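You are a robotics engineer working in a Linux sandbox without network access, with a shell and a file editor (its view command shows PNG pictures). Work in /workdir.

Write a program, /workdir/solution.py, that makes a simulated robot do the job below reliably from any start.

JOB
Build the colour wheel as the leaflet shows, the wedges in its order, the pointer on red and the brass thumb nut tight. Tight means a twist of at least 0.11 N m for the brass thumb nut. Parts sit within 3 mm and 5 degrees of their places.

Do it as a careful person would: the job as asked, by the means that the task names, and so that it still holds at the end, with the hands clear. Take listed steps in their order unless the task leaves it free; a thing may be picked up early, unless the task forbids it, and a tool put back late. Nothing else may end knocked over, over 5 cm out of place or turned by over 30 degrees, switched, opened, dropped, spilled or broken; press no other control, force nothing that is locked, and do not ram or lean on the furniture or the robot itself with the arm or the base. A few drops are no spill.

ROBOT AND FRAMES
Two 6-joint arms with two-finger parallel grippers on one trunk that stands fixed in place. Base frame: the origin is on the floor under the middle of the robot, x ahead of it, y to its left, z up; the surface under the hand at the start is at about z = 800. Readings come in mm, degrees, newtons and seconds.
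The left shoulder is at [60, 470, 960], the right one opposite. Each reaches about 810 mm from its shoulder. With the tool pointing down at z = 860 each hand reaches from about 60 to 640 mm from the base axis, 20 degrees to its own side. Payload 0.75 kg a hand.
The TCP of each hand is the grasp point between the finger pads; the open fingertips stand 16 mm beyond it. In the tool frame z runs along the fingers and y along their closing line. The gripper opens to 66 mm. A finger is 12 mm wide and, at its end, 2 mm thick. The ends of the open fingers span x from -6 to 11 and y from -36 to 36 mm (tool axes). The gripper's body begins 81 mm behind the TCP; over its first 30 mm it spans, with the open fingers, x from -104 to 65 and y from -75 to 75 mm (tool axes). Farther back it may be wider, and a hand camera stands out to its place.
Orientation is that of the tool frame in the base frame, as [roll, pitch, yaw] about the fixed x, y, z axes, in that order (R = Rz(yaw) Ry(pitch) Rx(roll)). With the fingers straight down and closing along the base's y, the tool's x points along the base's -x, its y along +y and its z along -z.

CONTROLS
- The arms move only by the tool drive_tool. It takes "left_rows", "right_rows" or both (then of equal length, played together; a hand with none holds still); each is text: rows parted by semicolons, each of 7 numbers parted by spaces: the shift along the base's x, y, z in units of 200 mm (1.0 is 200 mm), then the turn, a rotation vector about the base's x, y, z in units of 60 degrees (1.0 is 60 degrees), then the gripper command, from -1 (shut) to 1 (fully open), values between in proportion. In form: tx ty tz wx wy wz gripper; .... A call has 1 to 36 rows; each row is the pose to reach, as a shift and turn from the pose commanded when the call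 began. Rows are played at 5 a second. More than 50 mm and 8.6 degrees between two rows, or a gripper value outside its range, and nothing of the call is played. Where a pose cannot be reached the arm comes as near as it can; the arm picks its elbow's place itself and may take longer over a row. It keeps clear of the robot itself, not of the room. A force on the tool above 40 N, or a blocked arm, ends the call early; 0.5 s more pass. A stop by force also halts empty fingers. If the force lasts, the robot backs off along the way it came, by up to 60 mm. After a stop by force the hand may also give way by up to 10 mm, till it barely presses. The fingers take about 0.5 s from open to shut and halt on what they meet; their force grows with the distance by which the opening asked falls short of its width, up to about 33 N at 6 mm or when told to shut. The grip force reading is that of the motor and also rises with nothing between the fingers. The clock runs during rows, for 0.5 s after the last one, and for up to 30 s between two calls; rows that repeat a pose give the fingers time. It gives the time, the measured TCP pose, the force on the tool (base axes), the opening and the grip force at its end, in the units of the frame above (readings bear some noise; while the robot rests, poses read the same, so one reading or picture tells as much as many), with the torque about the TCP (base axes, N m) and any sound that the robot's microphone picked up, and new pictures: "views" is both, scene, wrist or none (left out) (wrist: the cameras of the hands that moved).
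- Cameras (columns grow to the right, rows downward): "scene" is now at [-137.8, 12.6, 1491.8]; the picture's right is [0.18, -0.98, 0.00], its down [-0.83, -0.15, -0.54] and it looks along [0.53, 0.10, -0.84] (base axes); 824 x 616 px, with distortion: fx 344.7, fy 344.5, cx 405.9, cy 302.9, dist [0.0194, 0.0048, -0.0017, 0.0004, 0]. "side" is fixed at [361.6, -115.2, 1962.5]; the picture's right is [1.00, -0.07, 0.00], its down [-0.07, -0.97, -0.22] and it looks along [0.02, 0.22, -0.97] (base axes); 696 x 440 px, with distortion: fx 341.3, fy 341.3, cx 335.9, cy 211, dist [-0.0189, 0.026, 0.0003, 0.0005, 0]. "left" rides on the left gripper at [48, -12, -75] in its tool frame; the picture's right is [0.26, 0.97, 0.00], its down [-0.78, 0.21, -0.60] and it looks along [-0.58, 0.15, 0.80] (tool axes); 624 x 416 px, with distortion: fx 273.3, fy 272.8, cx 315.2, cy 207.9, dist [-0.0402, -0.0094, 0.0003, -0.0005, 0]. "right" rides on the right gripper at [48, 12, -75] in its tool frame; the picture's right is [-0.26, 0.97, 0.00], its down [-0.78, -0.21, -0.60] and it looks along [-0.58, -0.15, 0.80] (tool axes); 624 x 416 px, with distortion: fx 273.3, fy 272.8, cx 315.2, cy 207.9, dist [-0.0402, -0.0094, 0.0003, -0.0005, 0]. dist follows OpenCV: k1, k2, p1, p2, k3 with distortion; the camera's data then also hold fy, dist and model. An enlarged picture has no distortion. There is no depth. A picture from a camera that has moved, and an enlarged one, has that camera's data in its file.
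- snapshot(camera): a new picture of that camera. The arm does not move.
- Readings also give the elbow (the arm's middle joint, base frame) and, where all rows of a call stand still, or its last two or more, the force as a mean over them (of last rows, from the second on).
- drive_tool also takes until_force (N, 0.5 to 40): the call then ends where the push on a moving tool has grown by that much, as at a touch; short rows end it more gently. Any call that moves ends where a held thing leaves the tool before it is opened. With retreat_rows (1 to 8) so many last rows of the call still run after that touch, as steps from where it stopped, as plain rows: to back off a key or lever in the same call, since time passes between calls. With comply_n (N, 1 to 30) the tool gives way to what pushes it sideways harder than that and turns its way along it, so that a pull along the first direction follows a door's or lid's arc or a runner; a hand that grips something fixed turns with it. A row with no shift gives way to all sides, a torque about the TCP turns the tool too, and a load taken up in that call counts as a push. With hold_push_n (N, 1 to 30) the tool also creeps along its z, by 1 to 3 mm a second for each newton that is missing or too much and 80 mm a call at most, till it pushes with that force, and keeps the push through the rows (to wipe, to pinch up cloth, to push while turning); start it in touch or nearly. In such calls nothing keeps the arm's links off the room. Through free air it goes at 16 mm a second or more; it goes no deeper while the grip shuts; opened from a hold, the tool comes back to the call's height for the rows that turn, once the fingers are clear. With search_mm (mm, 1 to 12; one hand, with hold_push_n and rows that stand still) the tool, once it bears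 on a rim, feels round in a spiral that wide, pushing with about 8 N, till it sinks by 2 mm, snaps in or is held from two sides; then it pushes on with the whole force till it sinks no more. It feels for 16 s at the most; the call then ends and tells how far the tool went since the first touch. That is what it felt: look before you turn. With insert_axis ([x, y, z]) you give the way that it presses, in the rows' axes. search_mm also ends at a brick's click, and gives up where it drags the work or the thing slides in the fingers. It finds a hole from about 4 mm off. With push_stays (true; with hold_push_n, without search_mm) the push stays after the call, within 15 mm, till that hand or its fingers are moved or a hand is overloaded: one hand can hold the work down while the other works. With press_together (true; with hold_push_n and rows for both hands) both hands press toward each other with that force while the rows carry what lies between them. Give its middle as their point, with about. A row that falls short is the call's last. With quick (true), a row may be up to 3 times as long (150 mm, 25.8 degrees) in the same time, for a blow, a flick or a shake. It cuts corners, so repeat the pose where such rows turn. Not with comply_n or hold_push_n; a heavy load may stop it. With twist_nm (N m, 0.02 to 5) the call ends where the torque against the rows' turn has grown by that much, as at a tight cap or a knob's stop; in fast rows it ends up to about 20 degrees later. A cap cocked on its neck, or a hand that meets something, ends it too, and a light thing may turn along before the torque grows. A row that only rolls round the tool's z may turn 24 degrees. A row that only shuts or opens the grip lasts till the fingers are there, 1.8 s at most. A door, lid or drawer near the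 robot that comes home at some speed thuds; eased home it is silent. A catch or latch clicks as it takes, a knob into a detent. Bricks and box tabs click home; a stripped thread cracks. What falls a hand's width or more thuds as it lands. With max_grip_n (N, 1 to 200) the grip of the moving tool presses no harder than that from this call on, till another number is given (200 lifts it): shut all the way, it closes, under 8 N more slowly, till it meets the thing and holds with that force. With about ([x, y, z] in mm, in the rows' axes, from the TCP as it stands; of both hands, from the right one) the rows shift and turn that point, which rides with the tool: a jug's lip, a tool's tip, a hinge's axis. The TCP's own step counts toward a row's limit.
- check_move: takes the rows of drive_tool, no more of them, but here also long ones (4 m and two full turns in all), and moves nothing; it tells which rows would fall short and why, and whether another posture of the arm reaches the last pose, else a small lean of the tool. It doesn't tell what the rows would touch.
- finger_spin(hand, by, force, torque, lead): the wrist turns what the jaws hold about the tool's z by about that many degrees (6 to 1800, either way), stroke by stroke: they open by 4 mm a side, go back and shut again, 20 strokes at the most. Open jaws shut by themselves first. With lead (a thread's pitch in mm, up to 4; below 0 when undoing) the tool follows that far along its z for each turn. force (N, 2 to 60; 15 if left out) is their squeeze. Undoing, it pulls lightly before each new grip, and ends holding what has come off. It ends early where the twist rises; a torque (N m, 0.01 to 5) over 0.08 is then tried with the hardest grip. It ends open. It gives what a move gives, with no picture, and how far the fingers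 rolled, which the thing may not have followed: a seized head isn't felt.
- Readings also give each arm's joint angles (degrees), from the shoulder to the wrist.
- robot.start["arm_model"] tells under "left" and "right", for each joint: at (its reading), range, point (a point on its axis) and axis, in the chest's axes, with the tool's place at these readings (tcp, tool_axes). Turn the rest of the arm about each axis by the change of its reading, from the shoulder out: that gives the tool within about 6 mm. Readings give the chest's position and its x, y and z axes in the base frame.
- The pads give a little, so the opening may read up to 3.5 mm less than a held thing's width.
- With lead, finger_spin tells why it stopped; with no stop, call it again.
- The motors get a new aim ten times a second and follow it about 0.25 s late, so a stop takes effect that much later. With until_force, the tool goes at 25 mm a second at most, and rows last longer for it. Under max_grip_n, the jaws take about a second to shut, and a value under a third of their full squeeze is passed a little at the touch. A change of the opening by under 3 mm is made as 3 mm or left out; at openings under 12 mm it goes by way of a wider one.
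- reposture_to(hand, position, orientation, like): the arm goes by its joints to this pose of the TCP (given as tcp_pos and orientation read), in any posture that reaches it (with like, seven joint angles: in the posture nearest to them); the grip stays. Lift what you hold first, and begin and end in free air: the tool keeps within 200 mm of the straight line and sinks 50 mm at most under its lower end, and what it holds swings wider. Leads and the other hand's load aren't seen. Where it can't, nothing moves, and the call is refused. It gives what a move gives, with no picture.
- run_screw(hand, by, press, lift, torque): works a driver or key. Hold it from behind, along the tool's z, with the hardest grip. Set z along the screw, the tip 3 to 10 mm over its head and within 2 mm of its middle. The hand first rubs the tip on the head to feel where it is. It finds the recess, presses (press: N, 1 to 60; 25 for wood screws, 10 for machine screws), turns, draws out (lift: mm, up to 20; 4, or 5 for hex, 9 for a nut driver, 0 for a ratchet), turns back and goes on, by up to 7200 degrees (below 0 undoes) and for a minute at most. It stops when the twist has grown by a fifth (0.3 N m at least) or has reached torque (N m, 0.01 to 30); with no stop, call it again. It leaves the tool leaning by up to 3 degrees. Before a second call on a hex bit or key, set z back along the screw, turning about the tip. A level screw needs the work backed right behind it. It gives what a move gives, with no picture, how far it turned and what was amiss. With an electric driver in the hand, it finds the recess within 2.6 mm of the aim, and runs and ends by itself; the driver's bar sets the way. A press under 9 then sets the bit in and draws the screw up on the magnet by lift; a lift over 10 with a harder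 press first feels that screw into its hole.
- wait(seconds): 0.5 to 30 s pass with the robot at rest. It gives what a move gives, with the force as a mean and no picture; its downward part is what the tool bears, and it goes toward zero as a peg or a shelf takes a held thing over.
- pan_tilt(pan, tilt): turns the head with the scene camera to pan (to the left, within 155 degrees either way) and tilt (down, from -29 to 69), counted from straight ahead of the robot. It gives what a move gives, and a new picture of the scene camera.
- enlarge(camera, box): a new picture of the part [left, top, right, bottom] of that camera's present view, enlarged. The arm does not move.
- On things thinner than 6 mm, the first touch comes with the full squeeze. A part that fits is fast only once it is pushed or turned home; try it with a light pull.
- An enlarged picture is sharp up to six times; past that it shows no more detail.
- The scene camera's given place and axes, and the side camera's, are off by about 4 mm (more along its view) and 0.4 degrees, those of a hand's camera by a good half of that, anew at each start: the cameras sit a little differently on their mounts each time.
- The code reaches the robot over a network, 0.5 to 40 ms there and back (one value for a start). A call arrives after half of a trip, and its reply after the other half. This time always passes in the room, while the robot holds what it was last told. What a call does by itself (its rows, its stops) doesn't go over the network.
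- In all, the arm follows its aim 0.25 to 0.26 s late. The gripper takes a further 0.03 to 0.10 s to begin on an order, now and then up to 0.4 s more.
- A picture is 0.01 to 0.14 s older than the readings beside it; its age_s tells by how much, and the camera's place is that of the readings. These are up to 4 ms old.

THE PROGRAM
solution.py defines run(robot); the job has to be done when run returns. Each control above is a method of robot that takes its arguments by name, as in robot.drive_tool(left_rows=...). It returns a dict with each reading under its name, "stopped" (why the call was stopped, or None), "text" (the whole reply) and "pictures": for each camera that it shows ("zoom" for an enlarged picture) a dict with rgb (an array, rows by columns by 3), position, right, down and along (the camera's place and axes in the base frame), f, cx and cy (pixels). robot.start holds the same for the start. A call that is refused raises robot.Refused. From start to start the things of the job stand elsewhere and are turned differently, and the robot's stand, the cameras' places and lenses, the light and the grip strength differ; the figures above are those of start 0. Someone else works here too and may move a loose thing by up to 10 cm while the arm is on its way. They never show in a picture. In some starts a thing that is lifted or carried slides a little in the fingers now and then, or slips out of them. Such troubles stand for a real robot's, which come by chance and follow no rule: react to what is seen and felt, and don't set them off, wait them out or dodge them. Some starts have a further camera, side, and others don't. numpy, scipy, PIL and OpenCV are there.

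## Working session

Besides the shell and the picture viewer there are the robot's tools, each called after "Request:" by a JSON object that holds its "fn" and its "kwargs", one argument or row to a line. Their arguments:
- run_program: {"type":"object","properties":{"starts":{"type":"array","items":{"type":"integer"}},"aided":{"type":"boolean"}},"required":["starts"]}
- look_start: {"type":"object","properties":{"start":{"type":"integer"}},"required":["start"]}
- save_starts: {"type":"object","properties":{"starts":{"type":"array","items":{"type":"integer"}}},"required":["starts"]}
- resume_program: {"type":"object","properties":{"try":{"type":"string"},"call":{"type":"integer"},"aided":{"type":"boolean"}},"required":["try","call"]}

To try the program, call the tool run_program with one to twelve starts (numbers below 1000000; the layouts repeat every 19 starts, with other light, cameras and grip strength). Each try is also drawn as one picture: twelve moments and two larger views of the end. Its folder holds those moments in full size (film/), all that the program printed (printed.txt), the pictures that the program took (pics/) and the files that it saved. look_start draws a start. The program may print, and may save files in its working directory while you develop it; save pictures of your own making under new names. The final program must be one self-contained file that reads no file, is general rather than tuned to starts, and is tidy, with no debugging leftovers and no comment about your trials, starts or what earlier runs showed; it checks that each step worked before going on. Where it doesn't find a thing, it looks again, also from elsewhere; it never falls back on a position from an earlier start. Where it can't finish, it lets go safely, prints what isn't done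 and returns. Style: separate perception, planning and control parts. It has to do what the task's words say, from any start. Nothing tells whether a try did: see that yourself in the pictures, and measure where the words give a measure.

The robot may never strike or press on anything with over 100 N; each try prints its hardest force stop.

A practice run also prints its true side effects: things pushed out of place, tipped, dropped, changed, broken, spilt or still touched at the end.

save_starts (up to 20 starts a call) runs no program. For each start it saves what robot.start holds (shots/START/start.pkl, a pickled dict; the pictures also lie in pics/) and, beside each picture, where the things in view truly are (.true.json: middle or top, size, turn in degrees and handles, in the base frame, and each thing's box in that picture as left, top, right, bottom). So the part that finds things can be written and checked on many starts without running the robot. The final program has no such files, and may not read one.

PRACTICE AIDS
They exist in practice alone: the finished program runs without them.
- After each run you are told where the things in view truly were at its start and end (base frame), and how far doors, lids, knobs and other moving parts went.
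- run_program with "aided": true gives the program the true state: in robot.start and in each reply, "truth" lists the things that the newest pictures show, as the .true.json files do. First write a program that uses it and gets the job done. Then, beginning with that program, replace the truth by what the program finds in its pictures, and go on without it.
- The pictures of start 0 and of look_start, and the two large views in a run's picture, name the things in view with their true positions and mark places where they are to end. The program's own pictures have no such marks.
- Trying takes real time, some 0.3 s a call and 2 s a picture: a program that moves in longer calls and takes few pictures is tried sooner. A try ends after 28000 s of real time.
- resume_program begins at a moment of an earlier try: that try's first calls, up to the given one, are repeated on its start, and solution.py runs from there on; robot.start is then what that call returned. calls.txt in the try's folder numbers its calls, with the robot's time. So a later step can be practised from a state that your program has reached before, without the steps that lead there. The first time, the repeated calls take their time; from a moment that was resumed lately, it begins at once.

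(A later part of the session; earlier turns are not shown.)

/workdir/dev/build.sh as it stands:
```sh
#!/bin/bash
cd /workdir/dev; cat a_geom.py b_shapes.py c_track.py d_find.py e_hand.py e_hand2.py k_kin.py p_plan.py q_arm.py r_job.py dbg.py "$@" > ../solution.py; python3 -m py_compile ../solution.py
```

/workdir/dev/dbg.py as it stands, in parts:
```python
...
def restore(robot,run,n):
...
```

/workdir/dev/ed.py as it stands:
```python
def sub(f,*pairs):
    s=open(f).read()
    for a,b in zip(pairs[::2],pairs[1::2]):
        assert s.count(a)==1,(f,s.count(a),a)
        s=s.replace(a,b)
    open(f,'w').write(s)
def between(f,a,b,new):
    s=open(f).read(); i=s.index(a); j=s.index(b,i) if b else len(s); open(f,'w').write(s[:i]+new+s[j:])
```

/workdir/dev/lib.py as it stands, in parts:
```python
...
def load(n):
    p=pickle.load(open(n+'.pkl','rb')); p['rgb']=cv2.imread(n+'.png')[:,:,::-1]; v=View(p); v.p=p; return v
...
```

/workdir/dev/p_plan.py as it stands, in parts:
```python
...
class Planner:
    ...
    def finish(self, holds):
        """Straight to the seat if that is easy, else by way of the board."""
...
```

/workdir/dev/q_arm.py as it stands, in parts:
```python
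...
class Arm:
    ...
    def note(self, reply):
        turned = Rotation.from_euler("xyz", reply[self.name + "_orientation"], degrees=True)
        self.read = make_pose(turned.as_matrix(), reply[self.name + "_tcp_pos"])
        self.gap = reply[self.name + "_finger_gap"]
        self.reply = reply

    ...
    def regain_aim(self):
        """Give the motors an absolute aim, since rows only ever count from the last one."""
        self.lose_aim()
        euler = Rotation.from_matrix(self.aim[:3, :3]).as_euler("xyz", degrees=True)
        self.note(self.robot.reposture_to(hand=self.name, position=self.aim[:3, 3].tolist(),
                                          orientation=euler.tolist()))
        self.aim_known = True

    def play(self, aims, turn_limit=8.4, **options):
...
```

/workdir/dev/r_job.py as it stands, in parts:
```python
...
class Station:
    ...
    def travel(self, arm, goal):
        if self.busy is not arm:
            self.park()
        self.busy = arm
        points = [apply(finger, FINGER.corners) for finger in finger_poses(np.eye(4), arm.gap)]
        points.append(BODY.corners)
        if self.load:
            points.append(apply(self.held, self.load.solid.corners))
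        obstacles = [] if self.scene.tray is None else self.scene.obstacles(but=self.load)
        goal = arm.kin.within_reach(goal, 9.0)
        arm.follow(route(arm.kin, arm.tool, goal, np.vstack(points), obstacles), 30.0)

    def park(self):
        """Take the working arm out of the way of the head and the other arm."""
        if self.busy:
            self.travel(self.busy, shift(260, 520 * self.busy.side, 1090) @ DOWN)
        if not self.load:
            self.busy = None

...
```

```bash
cd /workdir/runs; python3 - <<'E'
import pickle,glob,numpy as np
for run in ('032_start126','032_start125','032_start119'):
  L=[l for l in open(run+'/log.txt') if 'CHECKPOINT' in l]
  for i,l in enumerate(L):
    if 'recover' in l:
      for m in L[i-1:i+2]:
        n=int(m.split()[1]); st=pickle.load(open(f'{run}/ck_{n}.pkl','rb'))
        r=max((a['reply'] for a in st['arms']),key=lambda r:r['clock'])
        if m is L[i-1]: idle={'left':'right','right':'left'}[st['busy']]
        print(run,n,m.split()[2],'idle',idle,r[idle+'_tcp_pos'],r[idle+'_ft_force'],r[idle+'_torque'])
      print()
E
```

```text
032_start126 135 <lambda> idle left [256.2, 528.3, 1093.0] [-0.8, -0.2, 0.1] [0.01, 0.03, 0.0]
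032_start126 144 recover idle left [471.9, 174.2, 859.4] [-2.4, 0.6, -0.4] [0.01, -0.1, -0.07]
032_start126 155 <lambda> idle left [255.1, 527.2, 1087.9] [2.3, -0.4, -5.8] [0.16, -0.3, 0.02]

032_start126 303 place idle right [263.7, -518.3, 1092.8] [2.2, -0.5, -0.5] [0.01, -0.06, -0.02]
032_start126 304 recover idle right [263.6, -518.2, 1093.1] [-0.8, 0.9, -1.6] [-0.15, -0.21, -0.04]
032_start126 321 <lambda> idle right [263.6, -518.4, 1093.2] [0.1, -0.3, -0.7] [-0.12, -0.1, -0.06]

032_start126 460 tighten idle left [257.3, 523.1, 1088.4] [-1.2, 0.4, 0.9] [0.05, -0.01, 0.01]
032_start126 761 recover idle left [257.5, 523.1, 1088.1] [0.6, 0.3, -0.8] [0.01, 0.01, 0.01]
032_start126 778 align_pointer idle left [257.5, 523.1, 1088.1] [-0.2, -0.1, -0.2] [-0.01, -0.01, 0.02]

032_start125 209 place idle right [258.6, -518.5, 1093.3] [2.6, 0.2, -0.8] [0.02, -0.1, -0.01]
032_start125 210 recover idle right [258.3, -518.9, 1093.5] [-0.1, 1.1, -1.5] [-0.14, -0.21, -0.05]
032_start125 221 <lambda> idle right [258.1, -518.9, 1093.8] [0.5, 1.1, -0.6] [-0.08, -0.13, -0.03]

032_start125 371 place idle right [254.2, -510.2, 1090.2] [2.8, 0.4, -0.8] [-0.11, -0.07, 0.01]
032_start125 372 recover idle right [254.0, -510.2, 1090.6] [-0.7, 1.0, -1.4] [-0.1, -0.24, -0.02]
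032_start125 389 <lambda> idle right [253.8, -510.3, 1090.7] [-1.0, 0.8, -0.1] [-0.02, 0.12, -0.03]

032_start119 118 place idle right [254.7, -519.0, 1094.9] [-0.3, 0.5, 0.6] [0.02, -0.05, -0.03]
032_start119 119 recover idle right [254.7, -519.0, 1094.9] [-0.3, 0.5, -0.1] [0.02, 0.01, -0.01]
032_start119 130 <lambda> idle right [254.7, -519.0, 1094.9] [-1.2, 0.4, -0.4] [0.0, -0.02, -0.02]
```

```bash
cd /workdir/dev; python3 - <<'E'
from ed import sub
sub('r_job.py','''        if self.busy is not arm:
            self.park()
        self.busy = arm
''','''        if self.busy is not arm:
            self.park()
            arm.regain_aim()  # A stop of one arm shifts the aim of the resting one too.
        self.busy = arm
''')
sub('q_arm.py','''        self.note(self.robot.reposture_to(hand=self.name, position=self.aim[:3, 3].tolist(),
                                          orientation=euler.tolist()))
''','''        self.note(self.robot.reposture_to(hand=self.name, position=self.aim[:3, 3].tolist(),
                                          orientation=euler.tolist(),
                                          like=self.reply[self.name + "_joint angles"]))
''')
E
cat > x12.py <<'E'
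def run(robot):
    job=restore(robot,RUN,N)
    for p in job.scene.parts: p.jams=0
    finish(job)
RUN,N='032_start126',352
E
./build.sh x12.py
```

```text
(no output)
```

Request:
{"fn": "resume_program", "kwargs": {
  "try": "032_start126",
  "call": 352
}}

```text
start 126: the program ran to its end; ended at 981 s after 198 calls; force stops 0; side effects: none; picture: runs/034_start126/film.png
truly, at the start (base frame, mm): colour wheel base middle [466.0, -30.0, 843.0], turned -90.0 degrees; red wedge middle [396.0, -295.0, 820.0], turned 32.0 degrees; orange wedge middle [372.0, 125.0, 820.0], turned -57.0 degrees; yellow wedge middle [384.0, 240.0, 820.0], turned 22.0 degrees; green wedge middle [452.0, -194.0, 820.0], turned 15.0 degrees; teal wedge middle [473.0, 182.0, 820.0], turned -20.0 degrees; blue wedge middle [403.0, -391.0, 820.0], turned 175.0 degrees; purple wedge middle [368.0, 353.0, 820.0], turned -20.0 degrees; pink wedge middle [582.0, -195.0, 820.0], turned -88.0 degrees; grey hub middle [558.0, 356.0, 823.0], turned -118.0 degrees; white pointer middle [588.0, -307.0, 812.0], turned 179.0 degrees; brass thumb nut middle [584.0, 173.0, 815.0], turned 159.0 degrees; colour wheel work board middle [466.0, -30.0, 804.0], turned -90.0 degrees
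truly, at the end (base frame, mm): colour wheel base middle [449.0, -54.0, 843.0], turned -94.0 degrees; red wedge middle [516.0, -58.0, 835.0], turned -4.0 degrees; orange wedge middle [494.0, -104.0, 835.0], turned -49.0 degrees; yellow wedge middle [445.0, -120.0, 835.0], turned -94.0 degrees; green wedge middle [399.0, -97.0, 835.0], turned -139.0 degrees; teal wedge middle [383.0, -49.0, 835.0], turned 176.0 degrees; blue wedge middle [406.0, -3.0, 835.0], turned 131.0 degrees; purple wedge middle [454.0, 13.0, 835.0], turned 87.0 degrees; pink wedge middle [500.0, -10.0, 835.0], turned 41.0 degrees; grey hub middle [450.0, -53.0, 838.0], turned -158.0 degrees; white pointer middle [465.0, -55.0, 857.0], turned -95.0 degrees; brass thumb nut middle [449.0, -54.0, 871.0], turned 174.0 degrees
Trying again: the pointer has slid in the fingers
undone []
```

```bash
cd /workdir/runs; cut -c1-150 034_start126/log.txt | grep -v -e '^survey' -e neighbour -e '^board' -e TRUE -e 'SEAT \(red\|orange\|yellow\|green\|teal\|blue\|purple\|pink\)' | head -120; python3 - <<'E'
import pickle,glob,numpy as np
np.set_printoptions(precision=2,suppress=True,linewidth=200)
for f in sorted(glob.glob('034_start126/ck_*.pkl'),key=lambda s:int(s.split('_')[-1][:-4])):
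    st=pickle.load(open(f,'rb')); a=st['arms'][1]
    print(f.split('_')[-1],st['busy'],a['lag_trim'][0],a['lag_trim'][1],a['aim_known'])
E
```

```text
CHECKPOINT 352 <lambda> t 642.5 cpu 1
== plan pointer right 4.3 take lean 5 gap 36 seat
1 part pointer 0.65/0.65 [ 584.9 -297.1  816.8] tilt 11.8 [ 4.3 -1.4  2. ] [-3.2  0.6  1.1]
2 part pointer 0.65/0.65 [ 584.6 -296.7  815.9] tilt 12.0 [-0.3  0.4 -0.9] [-0.2  0.2 -0.7]
   at [-1.  -0.2  0.5] [-0.1 -0.1 -0.2] F [9.0, 4.0, 4.4]
   shut 17.6 18.0 22.4
3 held 0.75/0.75 37 [26.2  0.1 14.2] [-0.9  0.1  1.6] [ 0.2 -1.2 -0.9] gap 17.6
CHECKPOINT 364 place t 667.8 cpu 3
== plan pointer right 0.0  seat
4 held 0.30/0.47 22 [26.4  0.3 13.4] [ 0.2  0.2 -0.8] [-0.2  0.   0.2] gap 17.3
TROUBLE the pointer has slid in the fingers
CHECKPOINT 366 recover t 672.7 cpu 3
5 held 0.39/0.50 25 [26.3  0.2 13.9] [ 0.1  0.1 -0.2] [-0.2 -2.  -0.2] gap 17.3
6 wheel 0.63 452 [453.8 -52.1 821. ] yaw -1.3
7 wheel 0.63 449 [453.6 -52.1 821.1] yaw -1.3
8 wheel 0.63 450 [454.  -52.  820.7] yaw -1.3
CHECKPOINT 377 place t 682.7 cpu 9
== plan pointer right 0.0  seat
9 held 0.44/0.54 26 [25.9  0.3 13.5] [-0.4  0.1 -0.4] [-0.5  2.2 -0.1] gap 17.3
10 tray r 0.72 175 [-1.5  0.9 -0.8] [-0.9 -0.4 -0.9] t 696.9
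   at [-0.1 -0.1  0.6] [ 0.2 -0.1  0.3] F [-11.1, -11.4, -1.0]
11 held 0.60/0.60 30 [25.8  0.2 13.7] [-0.1 -0.1  0.1] [-0.9  0.3  0.4] gap 17.3
12 tray r 0.69 170 [-0.4 -0.6  0.2] [ 0.5 -0.1 -0.1] t 699.7
   at [ 0.5 -0.1  1.4] [ 0.  -0.3  0. ] F [-3.5, -3.8, -6.1]
   at [-0.3  0.1 -2.4] [-0.1 -0.1 -0.1] F [3.8, 4.0, 3.9]
   at [0.5 0.3 1.2] [ 0.2 -0.4 -0.1] F [2.8, 4.8, 7.4]
   at [0.8 0.5 3.3] [-0.1 -0.  -0.1] F [-3.6, -4.3, 5.4]
13 tray r 0.68 277 [0.6 0.2 0.4] [-0.6 -0.1  0.2] t 715.3
14 SEAT pointer 0.82/0.82 off 1.2 [ 0.1 -0.3  2.3] [-0.6  0.2 -0.4]
CHECKPOINT 392 <lambda> t 715.3 cpu 12
== plan nut left 4.8 take lean 12 gap 46 spot [382.1  63.2 821.8] tilt 15
15 part nut 0.82/0.82 [586.5 165.8 819.9] tilt 27.7 [ 3.7  3.1 -0.4] [ 1.   4.3 -0.3]
16 part nut 0.83/0.78 [587.1 166.9 819.3] tilt 28.0 [ 0.6  1.1 -0.6] [0.  0.2 0.3]
   at [-1.2  1.3  0.3] [ 0.2  0.4 -0. ] F [16.1, -10.0, -2.5]
   shut 26.6 28.0 23.3
17 held 0.88/0.88 66 [ 2.1  0.7 11.4] [-0.9  0.7  0.5] [ 0.2 -0.2 -0.1] gap 26.6
CHECKPOINT 405 place t 742.3 cpu 14
== plan nut left 4.2  spot [382.1  63.2 821.8] tilt 15
CHECKPOINT 410 <lambda> t 754.1 cpu 14
== plan nut right 1.8 take lean 20 gap 46 seat
18 part nut 0.90/0.90 [385.8  63.  819.3] tilt 1.3 [ 3.7 -0.2 -0.7] [ 1.4 -0.3 75. ]
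19 part nut 0.83/0.83 [386.6  62.7 819.7] tilt 1.4 [ 0.9 -0.3  0.4] [ 0.8 -1.5 75. ]
   at [-0.2 -0.1  0.8] [ 0.2  0.1 -0. ] F [-9.9, -18.0, 1.3]
   shut 26.9 28.0 23.1
20 held 0.74/0.74 50 [ 2.7 -0.2 10.5] [ 0.1 -0.2  0.2] [ 0.2 -0.  -0.1] gap 26.9
CHECKPOINT 421 place t 776.4 cpu 16
== plan nut right 1.1  seat
21 held 0.81/0.72 49 [ 2.9 -0.2 10.5] [0.2 0.  0. ] [-0.   0.8  0. ] gap 26.9
22 tray r 0.59 196 [1.9 0.1 3.8] [0.6 0.6 0.1] t 781.6
   at [-0.4 -0.2 -0.3] [ 0.4  0.2 -0.1] F [9.2, 8.3, -3.8]
23 held 0.80/0.72 48 [ 3.  -0.1 10.3] [ 0.1  0.  -0.2] [-0. -0.  0.] gap 26.9
24 tray r 0.58 179 [ 0.1 -0.1  1.2] [-0.4  0.1 -0.5] t 786.5
   at [ 0.4 -0.2 -0.7] [-0.4 -0.5 -0.1] F [-3.7, -3.3, 1.1]
   at [2.  0.5 7.3] [ 0.9 -0.2 -0.4] F [13.3, 8.4, 16.8]
   at [2.2 1.3 7.3] [ 1.  -0.4 -0.2] F [6.8, 4.0, 12.6]
   at [2.9 0.9 7.3] [ 1.  -0.4 -0.2] F [9.4, 3.9, 13.6]
   at [4.7 0.6 7.3] [ 1.  -0.5 -0.2] F [17.8, 11.5, 14.3]
   at [ 3.5 -0.   4.5] [ 0.8 -0.9 -0.1] F [23.1, 18.4, -1.3]
CHECKPOINT 442 tighten t 810.0 cpu 18
25 tray r 0.64 316 [-1.6 -1.1 -4.8] [ 0.5 -1.1  0.6] t 820.8
26 tray r 0.63 311 [-0.1  0.1 -0.2] [ 0.  -0.1  0.7] t 822.5
27 SEAT nut 0.86/0.86 off 0.3 [ 0.4 -0.   9.2] [-0.2  0.1  0.6]
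   at [-0.2  0.5  1.2] [ 0.1 -0.1  0.2] F [4.6, 4.7, 4.3]
   nut start q6 -155 lean 0.2 Tw -0.04 Fz 10.7 gap 27.2 [452.8 -52.3 891.3]
   nut end q6 154 lean 0.9 Tw -0.01 Fz -0.8 gap 26.6 [453.3 -54.6 887.6]
28 tray r 0.60 267 [-0.6 -2.2 -0.2] [-0.3  0.3 -1.8] t 841.6
29 SEAT nut 0.85/0.85 off 0.2 [0.1 0.  8.2] [-0.2  0.1  2.3]
   at [ 0.  -0.3  1.3] [-0.1  0.2 -0.2] F [-1.2, 0.0, -6.2]
   nut start q6 -155 lean 0.3 Tw 0.01 Fz 9.5 gap 27.2 [452.6 -54.6 893.5]
   nut end q6 155 lean 0.3 Tw -0.01 Fz 0.2 gap 26.6 [453.1 -55.2 890.4]
30 tray r 0.61 275 [-0.5 -0.7 -0.3] [-0.2  0.4 -0.2] t 861.9
31 SEAT nut 0.77/0.77 off 0.2 [-0.1 -0.1  7. ] [-0.  -0.   2.6]
   at [-0.6 -0.   0.9] [-0.  -0.   0.1] F [21.1, 21.2, 0.8]
   nut start q6 -155 lean 0.2 Tw 0.02 Fz 1.0 gap 27.2 [450.9 -56.1 892.4]
   nut end q6 155 lean 0.3 Tw -0.04 Fz 1.5 gap 26.6 [451.2 -57.7 889.8]
32 tray r 0.62 288 [-1.3 -2.  -0.7] [-0.3  0.4 -0.5] t 880.1
33 SEAT nut 0.77/0.77 off 0.2 [-0.1  0.   6.1] [ 0.  -0.   3.1]
   at [-0.3  0.4  0.6] [ 0.2  0.2 -0.1] F [16.3, 18.6, -0.7]
   nut start q6 -155 lean 0.3 Tw 0.01 Fz 7.7 gap 27.2 [450.3 -58.  892.1]
   nut end q6 154 lean 0.3 Tw -0.04 Fz -1.2 gap 26.6 [450.4 -58.  889.3]
34 tray r 0.63 284 [-1.1 -1.2 -0.3] [-0.3  0.5  0. ] t 900.8
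35 SEAT nut 0.77/0.77 off 0.4 [-0.2  0.2  5.1] [-0.2 -0.1  3.1]
   at [0.1 1.5 1.9] [ 0.3 -0.4  0.2] F [18.6, 18.2, 0.4]
   nut start q6 -155 lean 0.6 Tw 0.01 Fz 7.4 gap 27.2 [450.4 -57.9 892.4]
   nut end q6 154 lean 0.4 Tw -0.02 Fz 0.5 gap 26.6 [450.2 -58.2 889. ]
36 tray r 0.62 284 [-0.1  0.2 -0.6] [-0.2  0.5 -0.3] t 920.7
37 SEAT nut 0.78/0.78 off 0.3 [0.  0.  3.8] [-0.1 -0.1  3.4]
   at [ 0.1 -0.3 -0.7] [ 0.1  0.  -0. ] F [-2.7, -2.2, 2.2]
   nut start q6 -155 lean 0.3 Tw -0.02 Fz 9.4 gap 27.2 [448.9 -58.3 888.7]
   nut end q6 155 lean 0.6 Tw -0.05 Fz 2.5 gap 26.6 [449.4 -60.4 886.1]
38 tray r 0.58 267 [-0.6 -1.8 -0.2] [-0.1  0.3 -0.7] t 939.2
39 SEAT nut 0.83/0.83 off 0.2 [0.1 0.1 2.7] [-0.3  0.   4.1]
   at [ 0.3 -0.   0.7] [ 0.2 -0.1 -0.3] F [19.8, 20.3, 0.5]
   nut start q6 -155 lean 0.2 Tw -0.02 Fz 1.3 gap 27.2 [448.3 -59.9 891. ]
   STOP 526 drive_tool stopped in row 14 (right hand): the torque grew by the amount asked; the commanded pose is now the measured one
   nut end q6 71 lean 0.2 Tw 0.18 Fz -1.1 gap 26.9 [450.3 -60.9 888. ]
40 tray r 0.65 333 [-0.3 -0.8 -0.5] [0.1 0.6 0.6] t 955.1
41 SEAT nut 0.84/0.80 off 0.2 [-0.1  0.1  1.9] [0.3 0.3 3.5]
   at [ 0.   0.7 -0.8] [ 0.2 -0.2  0.3] F [2.6, 1.1, 4.0]
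   twist 0.322 0.296 lag 1.19 Fz 6.0 gap 26.6 [450.2 -57.4 887.3]
CHECKPOINT 544 inspect t 969.7 cpu 26
42 wheel 0.57 484 [451.4 -61.3 817.2] yaw -3.9
43 wheel 0.57 483 [450.7 -61.3 817.8] yaw -4.0
44 wheel 0.57 488 [450.8 -61.3 817.8] yaw -3.9
53 SEAT pointer 0.70/0.70 off 0.8 [-0.5  0.   0.1] [ 0.2 -0.9 -0.5]
54 SEAT nut 0.84/0.83 off 0.3 [-3.3 -0.1  4. ] [ 0.  -0.5  3.9]
END undone [] cpu 33
352.pkl left [ 0.07 -0.52  0.06 -0.18 -0.32  0.01] [ 0.26 -0.6   0.35 -0.02 -0.07  0.07] True
364.pkl right [ 0.07 -0.44  0.27 -0.1  -0.12 -0.02] [ 0.08 -0.4   0.35 -0.03 -0.28  0.03] True
366.pkl right [ 0.07 -0.44  0.09  0.03 -0.12 -0.02] [ 0.06 -0.23  0.35 -0.03 -0.11  0.03] True
377.pkl right [ 0.06 -0.24 -0.12  0.03 -0.12 -0.02] [ 0.06 -0.11  0.35 -0.05  0.1   0.06] True
392.pkl right [ 0.04 -0.03 -0.48  0.1  -0.34 -0.03] [0.03 0.11 0.25 0.03 0.31 0.16] True
405.pkl left [-0.03  0.04 -0.28  0.12 -0.34 -0.03] [0.03 0.11 0.25 0.03 0.11 0.15] True
410.pkl left [-0.03  0.04 -0.28  0.12 -0.34 -0.03] [0.03 0.11 0.25 0.03 0.11 0.15] True
421.pkl right [-0.05 -0.16  0.28  0.12 -0.24  0.01] [ 0.04 -0.11  0.25 -0.2  -0.17  0.15] True
442.pkl right [-0.05 -0.13  0.2   0.17  0.01  0.09] [ 0.03  0.07 -0.15  0.12  0.14  0.06] True
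544.pkl right [-0.01  0.13  0.05  0.15  0.17 -0.05] [-0.04 -0.06 -0.3  -0.07  0.02  0.11] True
```

```bash
cd /workdir/runs; cut -c1-150 032_start125/log.txt | grep -v -e '^survey' -e neighbour -e '^board' -e TRUE -e 'SEAT \(red\|orange\|yellow\|green\|teal\|blue\|purple\|pink\)' | awk '/CHECKPOINT 564/{f=1} f' | grep -v -e ' wheel ' | head -80
```

```text
CHECKPOINT 564 inspect t 1015.0 cpu 71
188 SEAT pointer 0.65/0.65 off 0.7 [-0.4 -0.5 -0. ] [ 0.2 -0.3 -3.9]
189 SEAT nut 0.84/0.80 off 0.8 [-3.  -0.3  3.8] [ 0.  -0.   5.2]
CHECKPOINT 570 align_pointer t 1020.2 cpu 77
190 tray r 0.75 519 [ 3.1 -0.3  1.8] [ 1.4  1.2 -0.1] t 1031.5
191 tray r 0.60 291 [-2.6  0.5 -2.4] [-0.7 -1.2 -0.6] t 1040.4
192 tray r 0.65 338 [ 2.4 -1.6  0.3] [-0.3  0.2 -0. ] t 1043.8
193 SEAT nut 0.87/0.86 off 0.2 [-0.8  0.2  3.5] [-0.2  0.   5.3]
   at [-0.1  0.6 -1. ] [ 0.1  0.2 -0.3] F [2.9, 1.2, 5.2]
194 tray r 0.66 430 [-2.4  1.1  0.1] [0.8 1.4 0.4] t 1063.9
195 tray r 0.65 419 [ 0.1  0.3 -0. ] [-0.  -0.   0.1] t 1077.2
196 SEAT pointer 0.80/0.80 off 2.0 [1.5 0.2 0.4] [-1.2 -0.1 -3.2]
CHECKPOINT 596 align_pointer t 1077.2 cpu 82
197 tray r 0.67 421 [-0.   0.1 -0.3] [-0.  0.  0.] t 1079.9
198 tray r 0.65 426 [0.3 0.  0.1] [ 0. -0. -0.] t 1098.8
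199 SEAT pointer 0.73/0.73 off 1.6 [0.1 0.  2.2] [-1.1  0.4  2.3]
CHECKPOINT 609 tighten t 1098.8 cpu 84
200 tray r 0.66 316 [-0.5 -0.1  0.8] [ 0.  -0.2 -0.2] t 1104.8
201 tray r 0.66 317 [0.1 0.1 0. ] [ 0.  0. -0.] t 1106.3
202 SEAT nut 0.89/0.89 off 0.3 [-0.6  0.1  4.1] [-0.5 -0.9  5.3]
   at [-0.5 -0.7 -1.1] [-0.1  0.  -0.2] F [5.1, 3.6, -5.2]
   nut start q6 -155 lean 0.6 Tw -0.03 Fz 3.0 gap 27.2 [ 467.5 -122.8  891.4]
   STOP 621 drive_tool stopped in row 8 (right hand): the torque grew by the amount asked; the commanded pose is now the measured one
   nut end q6 -17 lean 0.5 Tw 0.19 Fz 0.2 gap 26.6 [ 468.1 -123.3  891.2]
203 tray r 0.69 349 [ 2.8 -1.   1.4] [-0.2 -0.6 -0.1] t 1122.8
204 SEAT nut 0.89/0.88 off 1.6 [-1.8  0.4  4. ] [-0.5 -0.7  5.4]
   at [-0.2 -0.7 -1. ] [-0.1  0.  -0.2] F [-4.3, -3.8, 1.8]
   twist 0.363 0.355 lag 1.56 Fz 8.1 gap 26.2 [ 470.4 -120.7  888.6]
CHECKPOINT 639 inspect t 1137.8 cpu 86
216 SEAT pointer 0.67/0.67 off 0.6 [-0.4 -0.1 -0.1] [ 0.3 -0.4  3.3]
217 SEAT nut 0.81/0.79 off 0.7 [-3.2 -0.2  3.8] [ 0.1 -0.   5.5]
CHECKPOINT 645 align_pointer t 1142.9 cpu 92
218 tray r 0.73 514 [ 3.2 -0.3  1.3] [ 0.7  0.5 -0.5] t 1154.6
219 tray r 0.59 288 [-2.4 -0.  -1.5] [-0.4 -0.5 -0. ] t 1163.6
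220 tray r 0.66 338 [ 2.  -1.4  0.3] [-0.   0.3 -0.1] t 1167.0
221 SEAT nut 0.86/0.84 off 0.3 [-0.4  0.   3. ] [-0.   0.   5.6]
   at [-0.5  0.2 -0.4] [-0.2  0.4  0. ] F [1.2, 0.8, 3.9]
222 tray r 0.67 438 [-2.1  0.9 -0.2] [0.9 1.  0.5] t 1187.0
223 tray r 0.67 431 [-0.1 -0.   0.2] [ 0. -0. -0.] t 1200.0
224 SEAT pointer 0.87/0.87 off 1.6 [ 0.2 -0.1  2.1] [-1.4  0.3 -0.7]
CHECKPOINT 671 tighten t 1200.0 cpu 97
225 tray r 0.70 331 [ 0.5 -0.   1.1] [-0.4 -0.5 -0.4] t 1206.0
226 tray r 0.70 332 [-0.   0.  -0.1] [-0.  -0.1 -0. ] t 1207.6
227 SEAT nut 0.90/0.90 off 0.2 [-0.4 -0.2  3.3] [-0.  -0.5  5.6]
   at [-0.1  1.2 -0.5] [ 0.1 -0.2  0.1] F [15.6, 13.1, -1.3]
   nut start q6 -155 lean 0.4 Tw -0.04 Fz 4.5 gap 27.2 [ 466.8 -123.7  888.9]
   STOP 685 drive_tool stopped in row 8 (right hand): the torque grew by the amount asked; the commanded pose is now the measured one
   nut end q6 -16 lean 0.4 Tw 0.19 Fz 0.1 gap 26.9 [ 467.8 -125.1  888.8]
228 tray r 0.74 388 [ 1.7 -1.4  0.6] [ 0.  -0.4 -0.9] t 1225.9
229 SEAT nut 0.88/0.88 off 0.9 [-1.4 -0.2  3.2] [-0.1 -0.2  6.5]
   at [-0.  -0.1  1.1] [ 0.  -0.3 -0.2] F [0.0, 1.3, 4.5]
   twist 0.292 0.272 lag 1.26 Fz 7.6 gap 26.2 [ 470.1 -122.   890.2]
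CHECKPOINT 704 inspect t 1242.2 cpu 100
241 SEAT pointer 0.68/0.68 off 1.1 [-0.7 -0.4 -0.3] [ 0.3 -0.3 -0.2]
242 SEAT nut 0.81/0.79 off 0.6 [-2.9 -0.2  3.5] [ 0.  -0.   6.6]
END undone [] cpu 106
```

```bash
cd /workdir/dev && ls && cat final.py && cat build.sh && wc -l a_geom.py b_shapes.py c_track.py d_find.py e_hand.py e_hand2.py k_kin.py p_plan.py q_arm.py r_job.py z_run.py
```

```text
a_geom.py
armdata.pkl
b19.sh
b_shapes.py
build.sh
c_track.py
chk.py
d_find.py
dbg.py
e1.py
e2.py
e3.py
e4.py
e5.py
e6.py
e7.py
e8.py
e9.py
e_hand.py
e_hand2.py
ed.py
final.py
k_kin.py
k_kin_old.py
lib.py
meas.py
mont.py
o0.pkl
o1.pkl
old
p_plan.py
q_arm.py
r0.txt
r1.txt
r_job.py
ref0.pkl
ref1.pkl
s1.py
t1.py
t10.py
t11.py
t12.py
t13.py
t14.py
t15.py
t16.py
t17.py
t18.py
t19.py
t2.py
t20.py
t21.py
t22.py
t23.py
t24.py
t25.py
t26.py
t27.py
t28.py
t29.py
t3.py
t30.py
t31.py
t32.py
t33.py
t34.py
t35.py
t36.py
t37.py
t38.py
t39.py
t4.py
t40.py
t5.py
t6.py
t7.py
t8.py
t9.py
x0.py
x1.py
x10.py
x11.py
x12.py
x13.py
x2.py
x3.py
x4.py
x5.py
x6.py
x7.py
x8.py
x9.py
xx.py
y0.py
z_run.py
import re,py_compile
files='a_geom b_shapes c_track d_find e_hand e_hand2 k_kin p_plan q_arm r_job z_run'.split()
parts=[''.join(l for l in open(f+'.py') if 'LOG(' not in l).strip('\n') for f in files]
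open('../solution.py','w').write('\n\n\n'.join(parts)+'\n')
py_compile.compile('../solution.py',doraise=True)
#!/bin/bash
cd /workdir/dev; cat a_geom.py b_shapes.py c_track.py d_find.py e_hand.py e_hand2.py k_kin.py p_plan.py q_arm.py r_job.py dbg.py "$@" > ../solution.py; python3 -m py_compile ../solution.py
   116 a_geom.py
   275 b_shapes.py
   270 c_track.py
   149 d_find.py
    34 e_hand.py
   107 e_hand2.py
   123 k_kin.py
   391 p_plan.py
   198 q_arm.py
   715 r_job.py
     6 z_run.py
  2384 total
```

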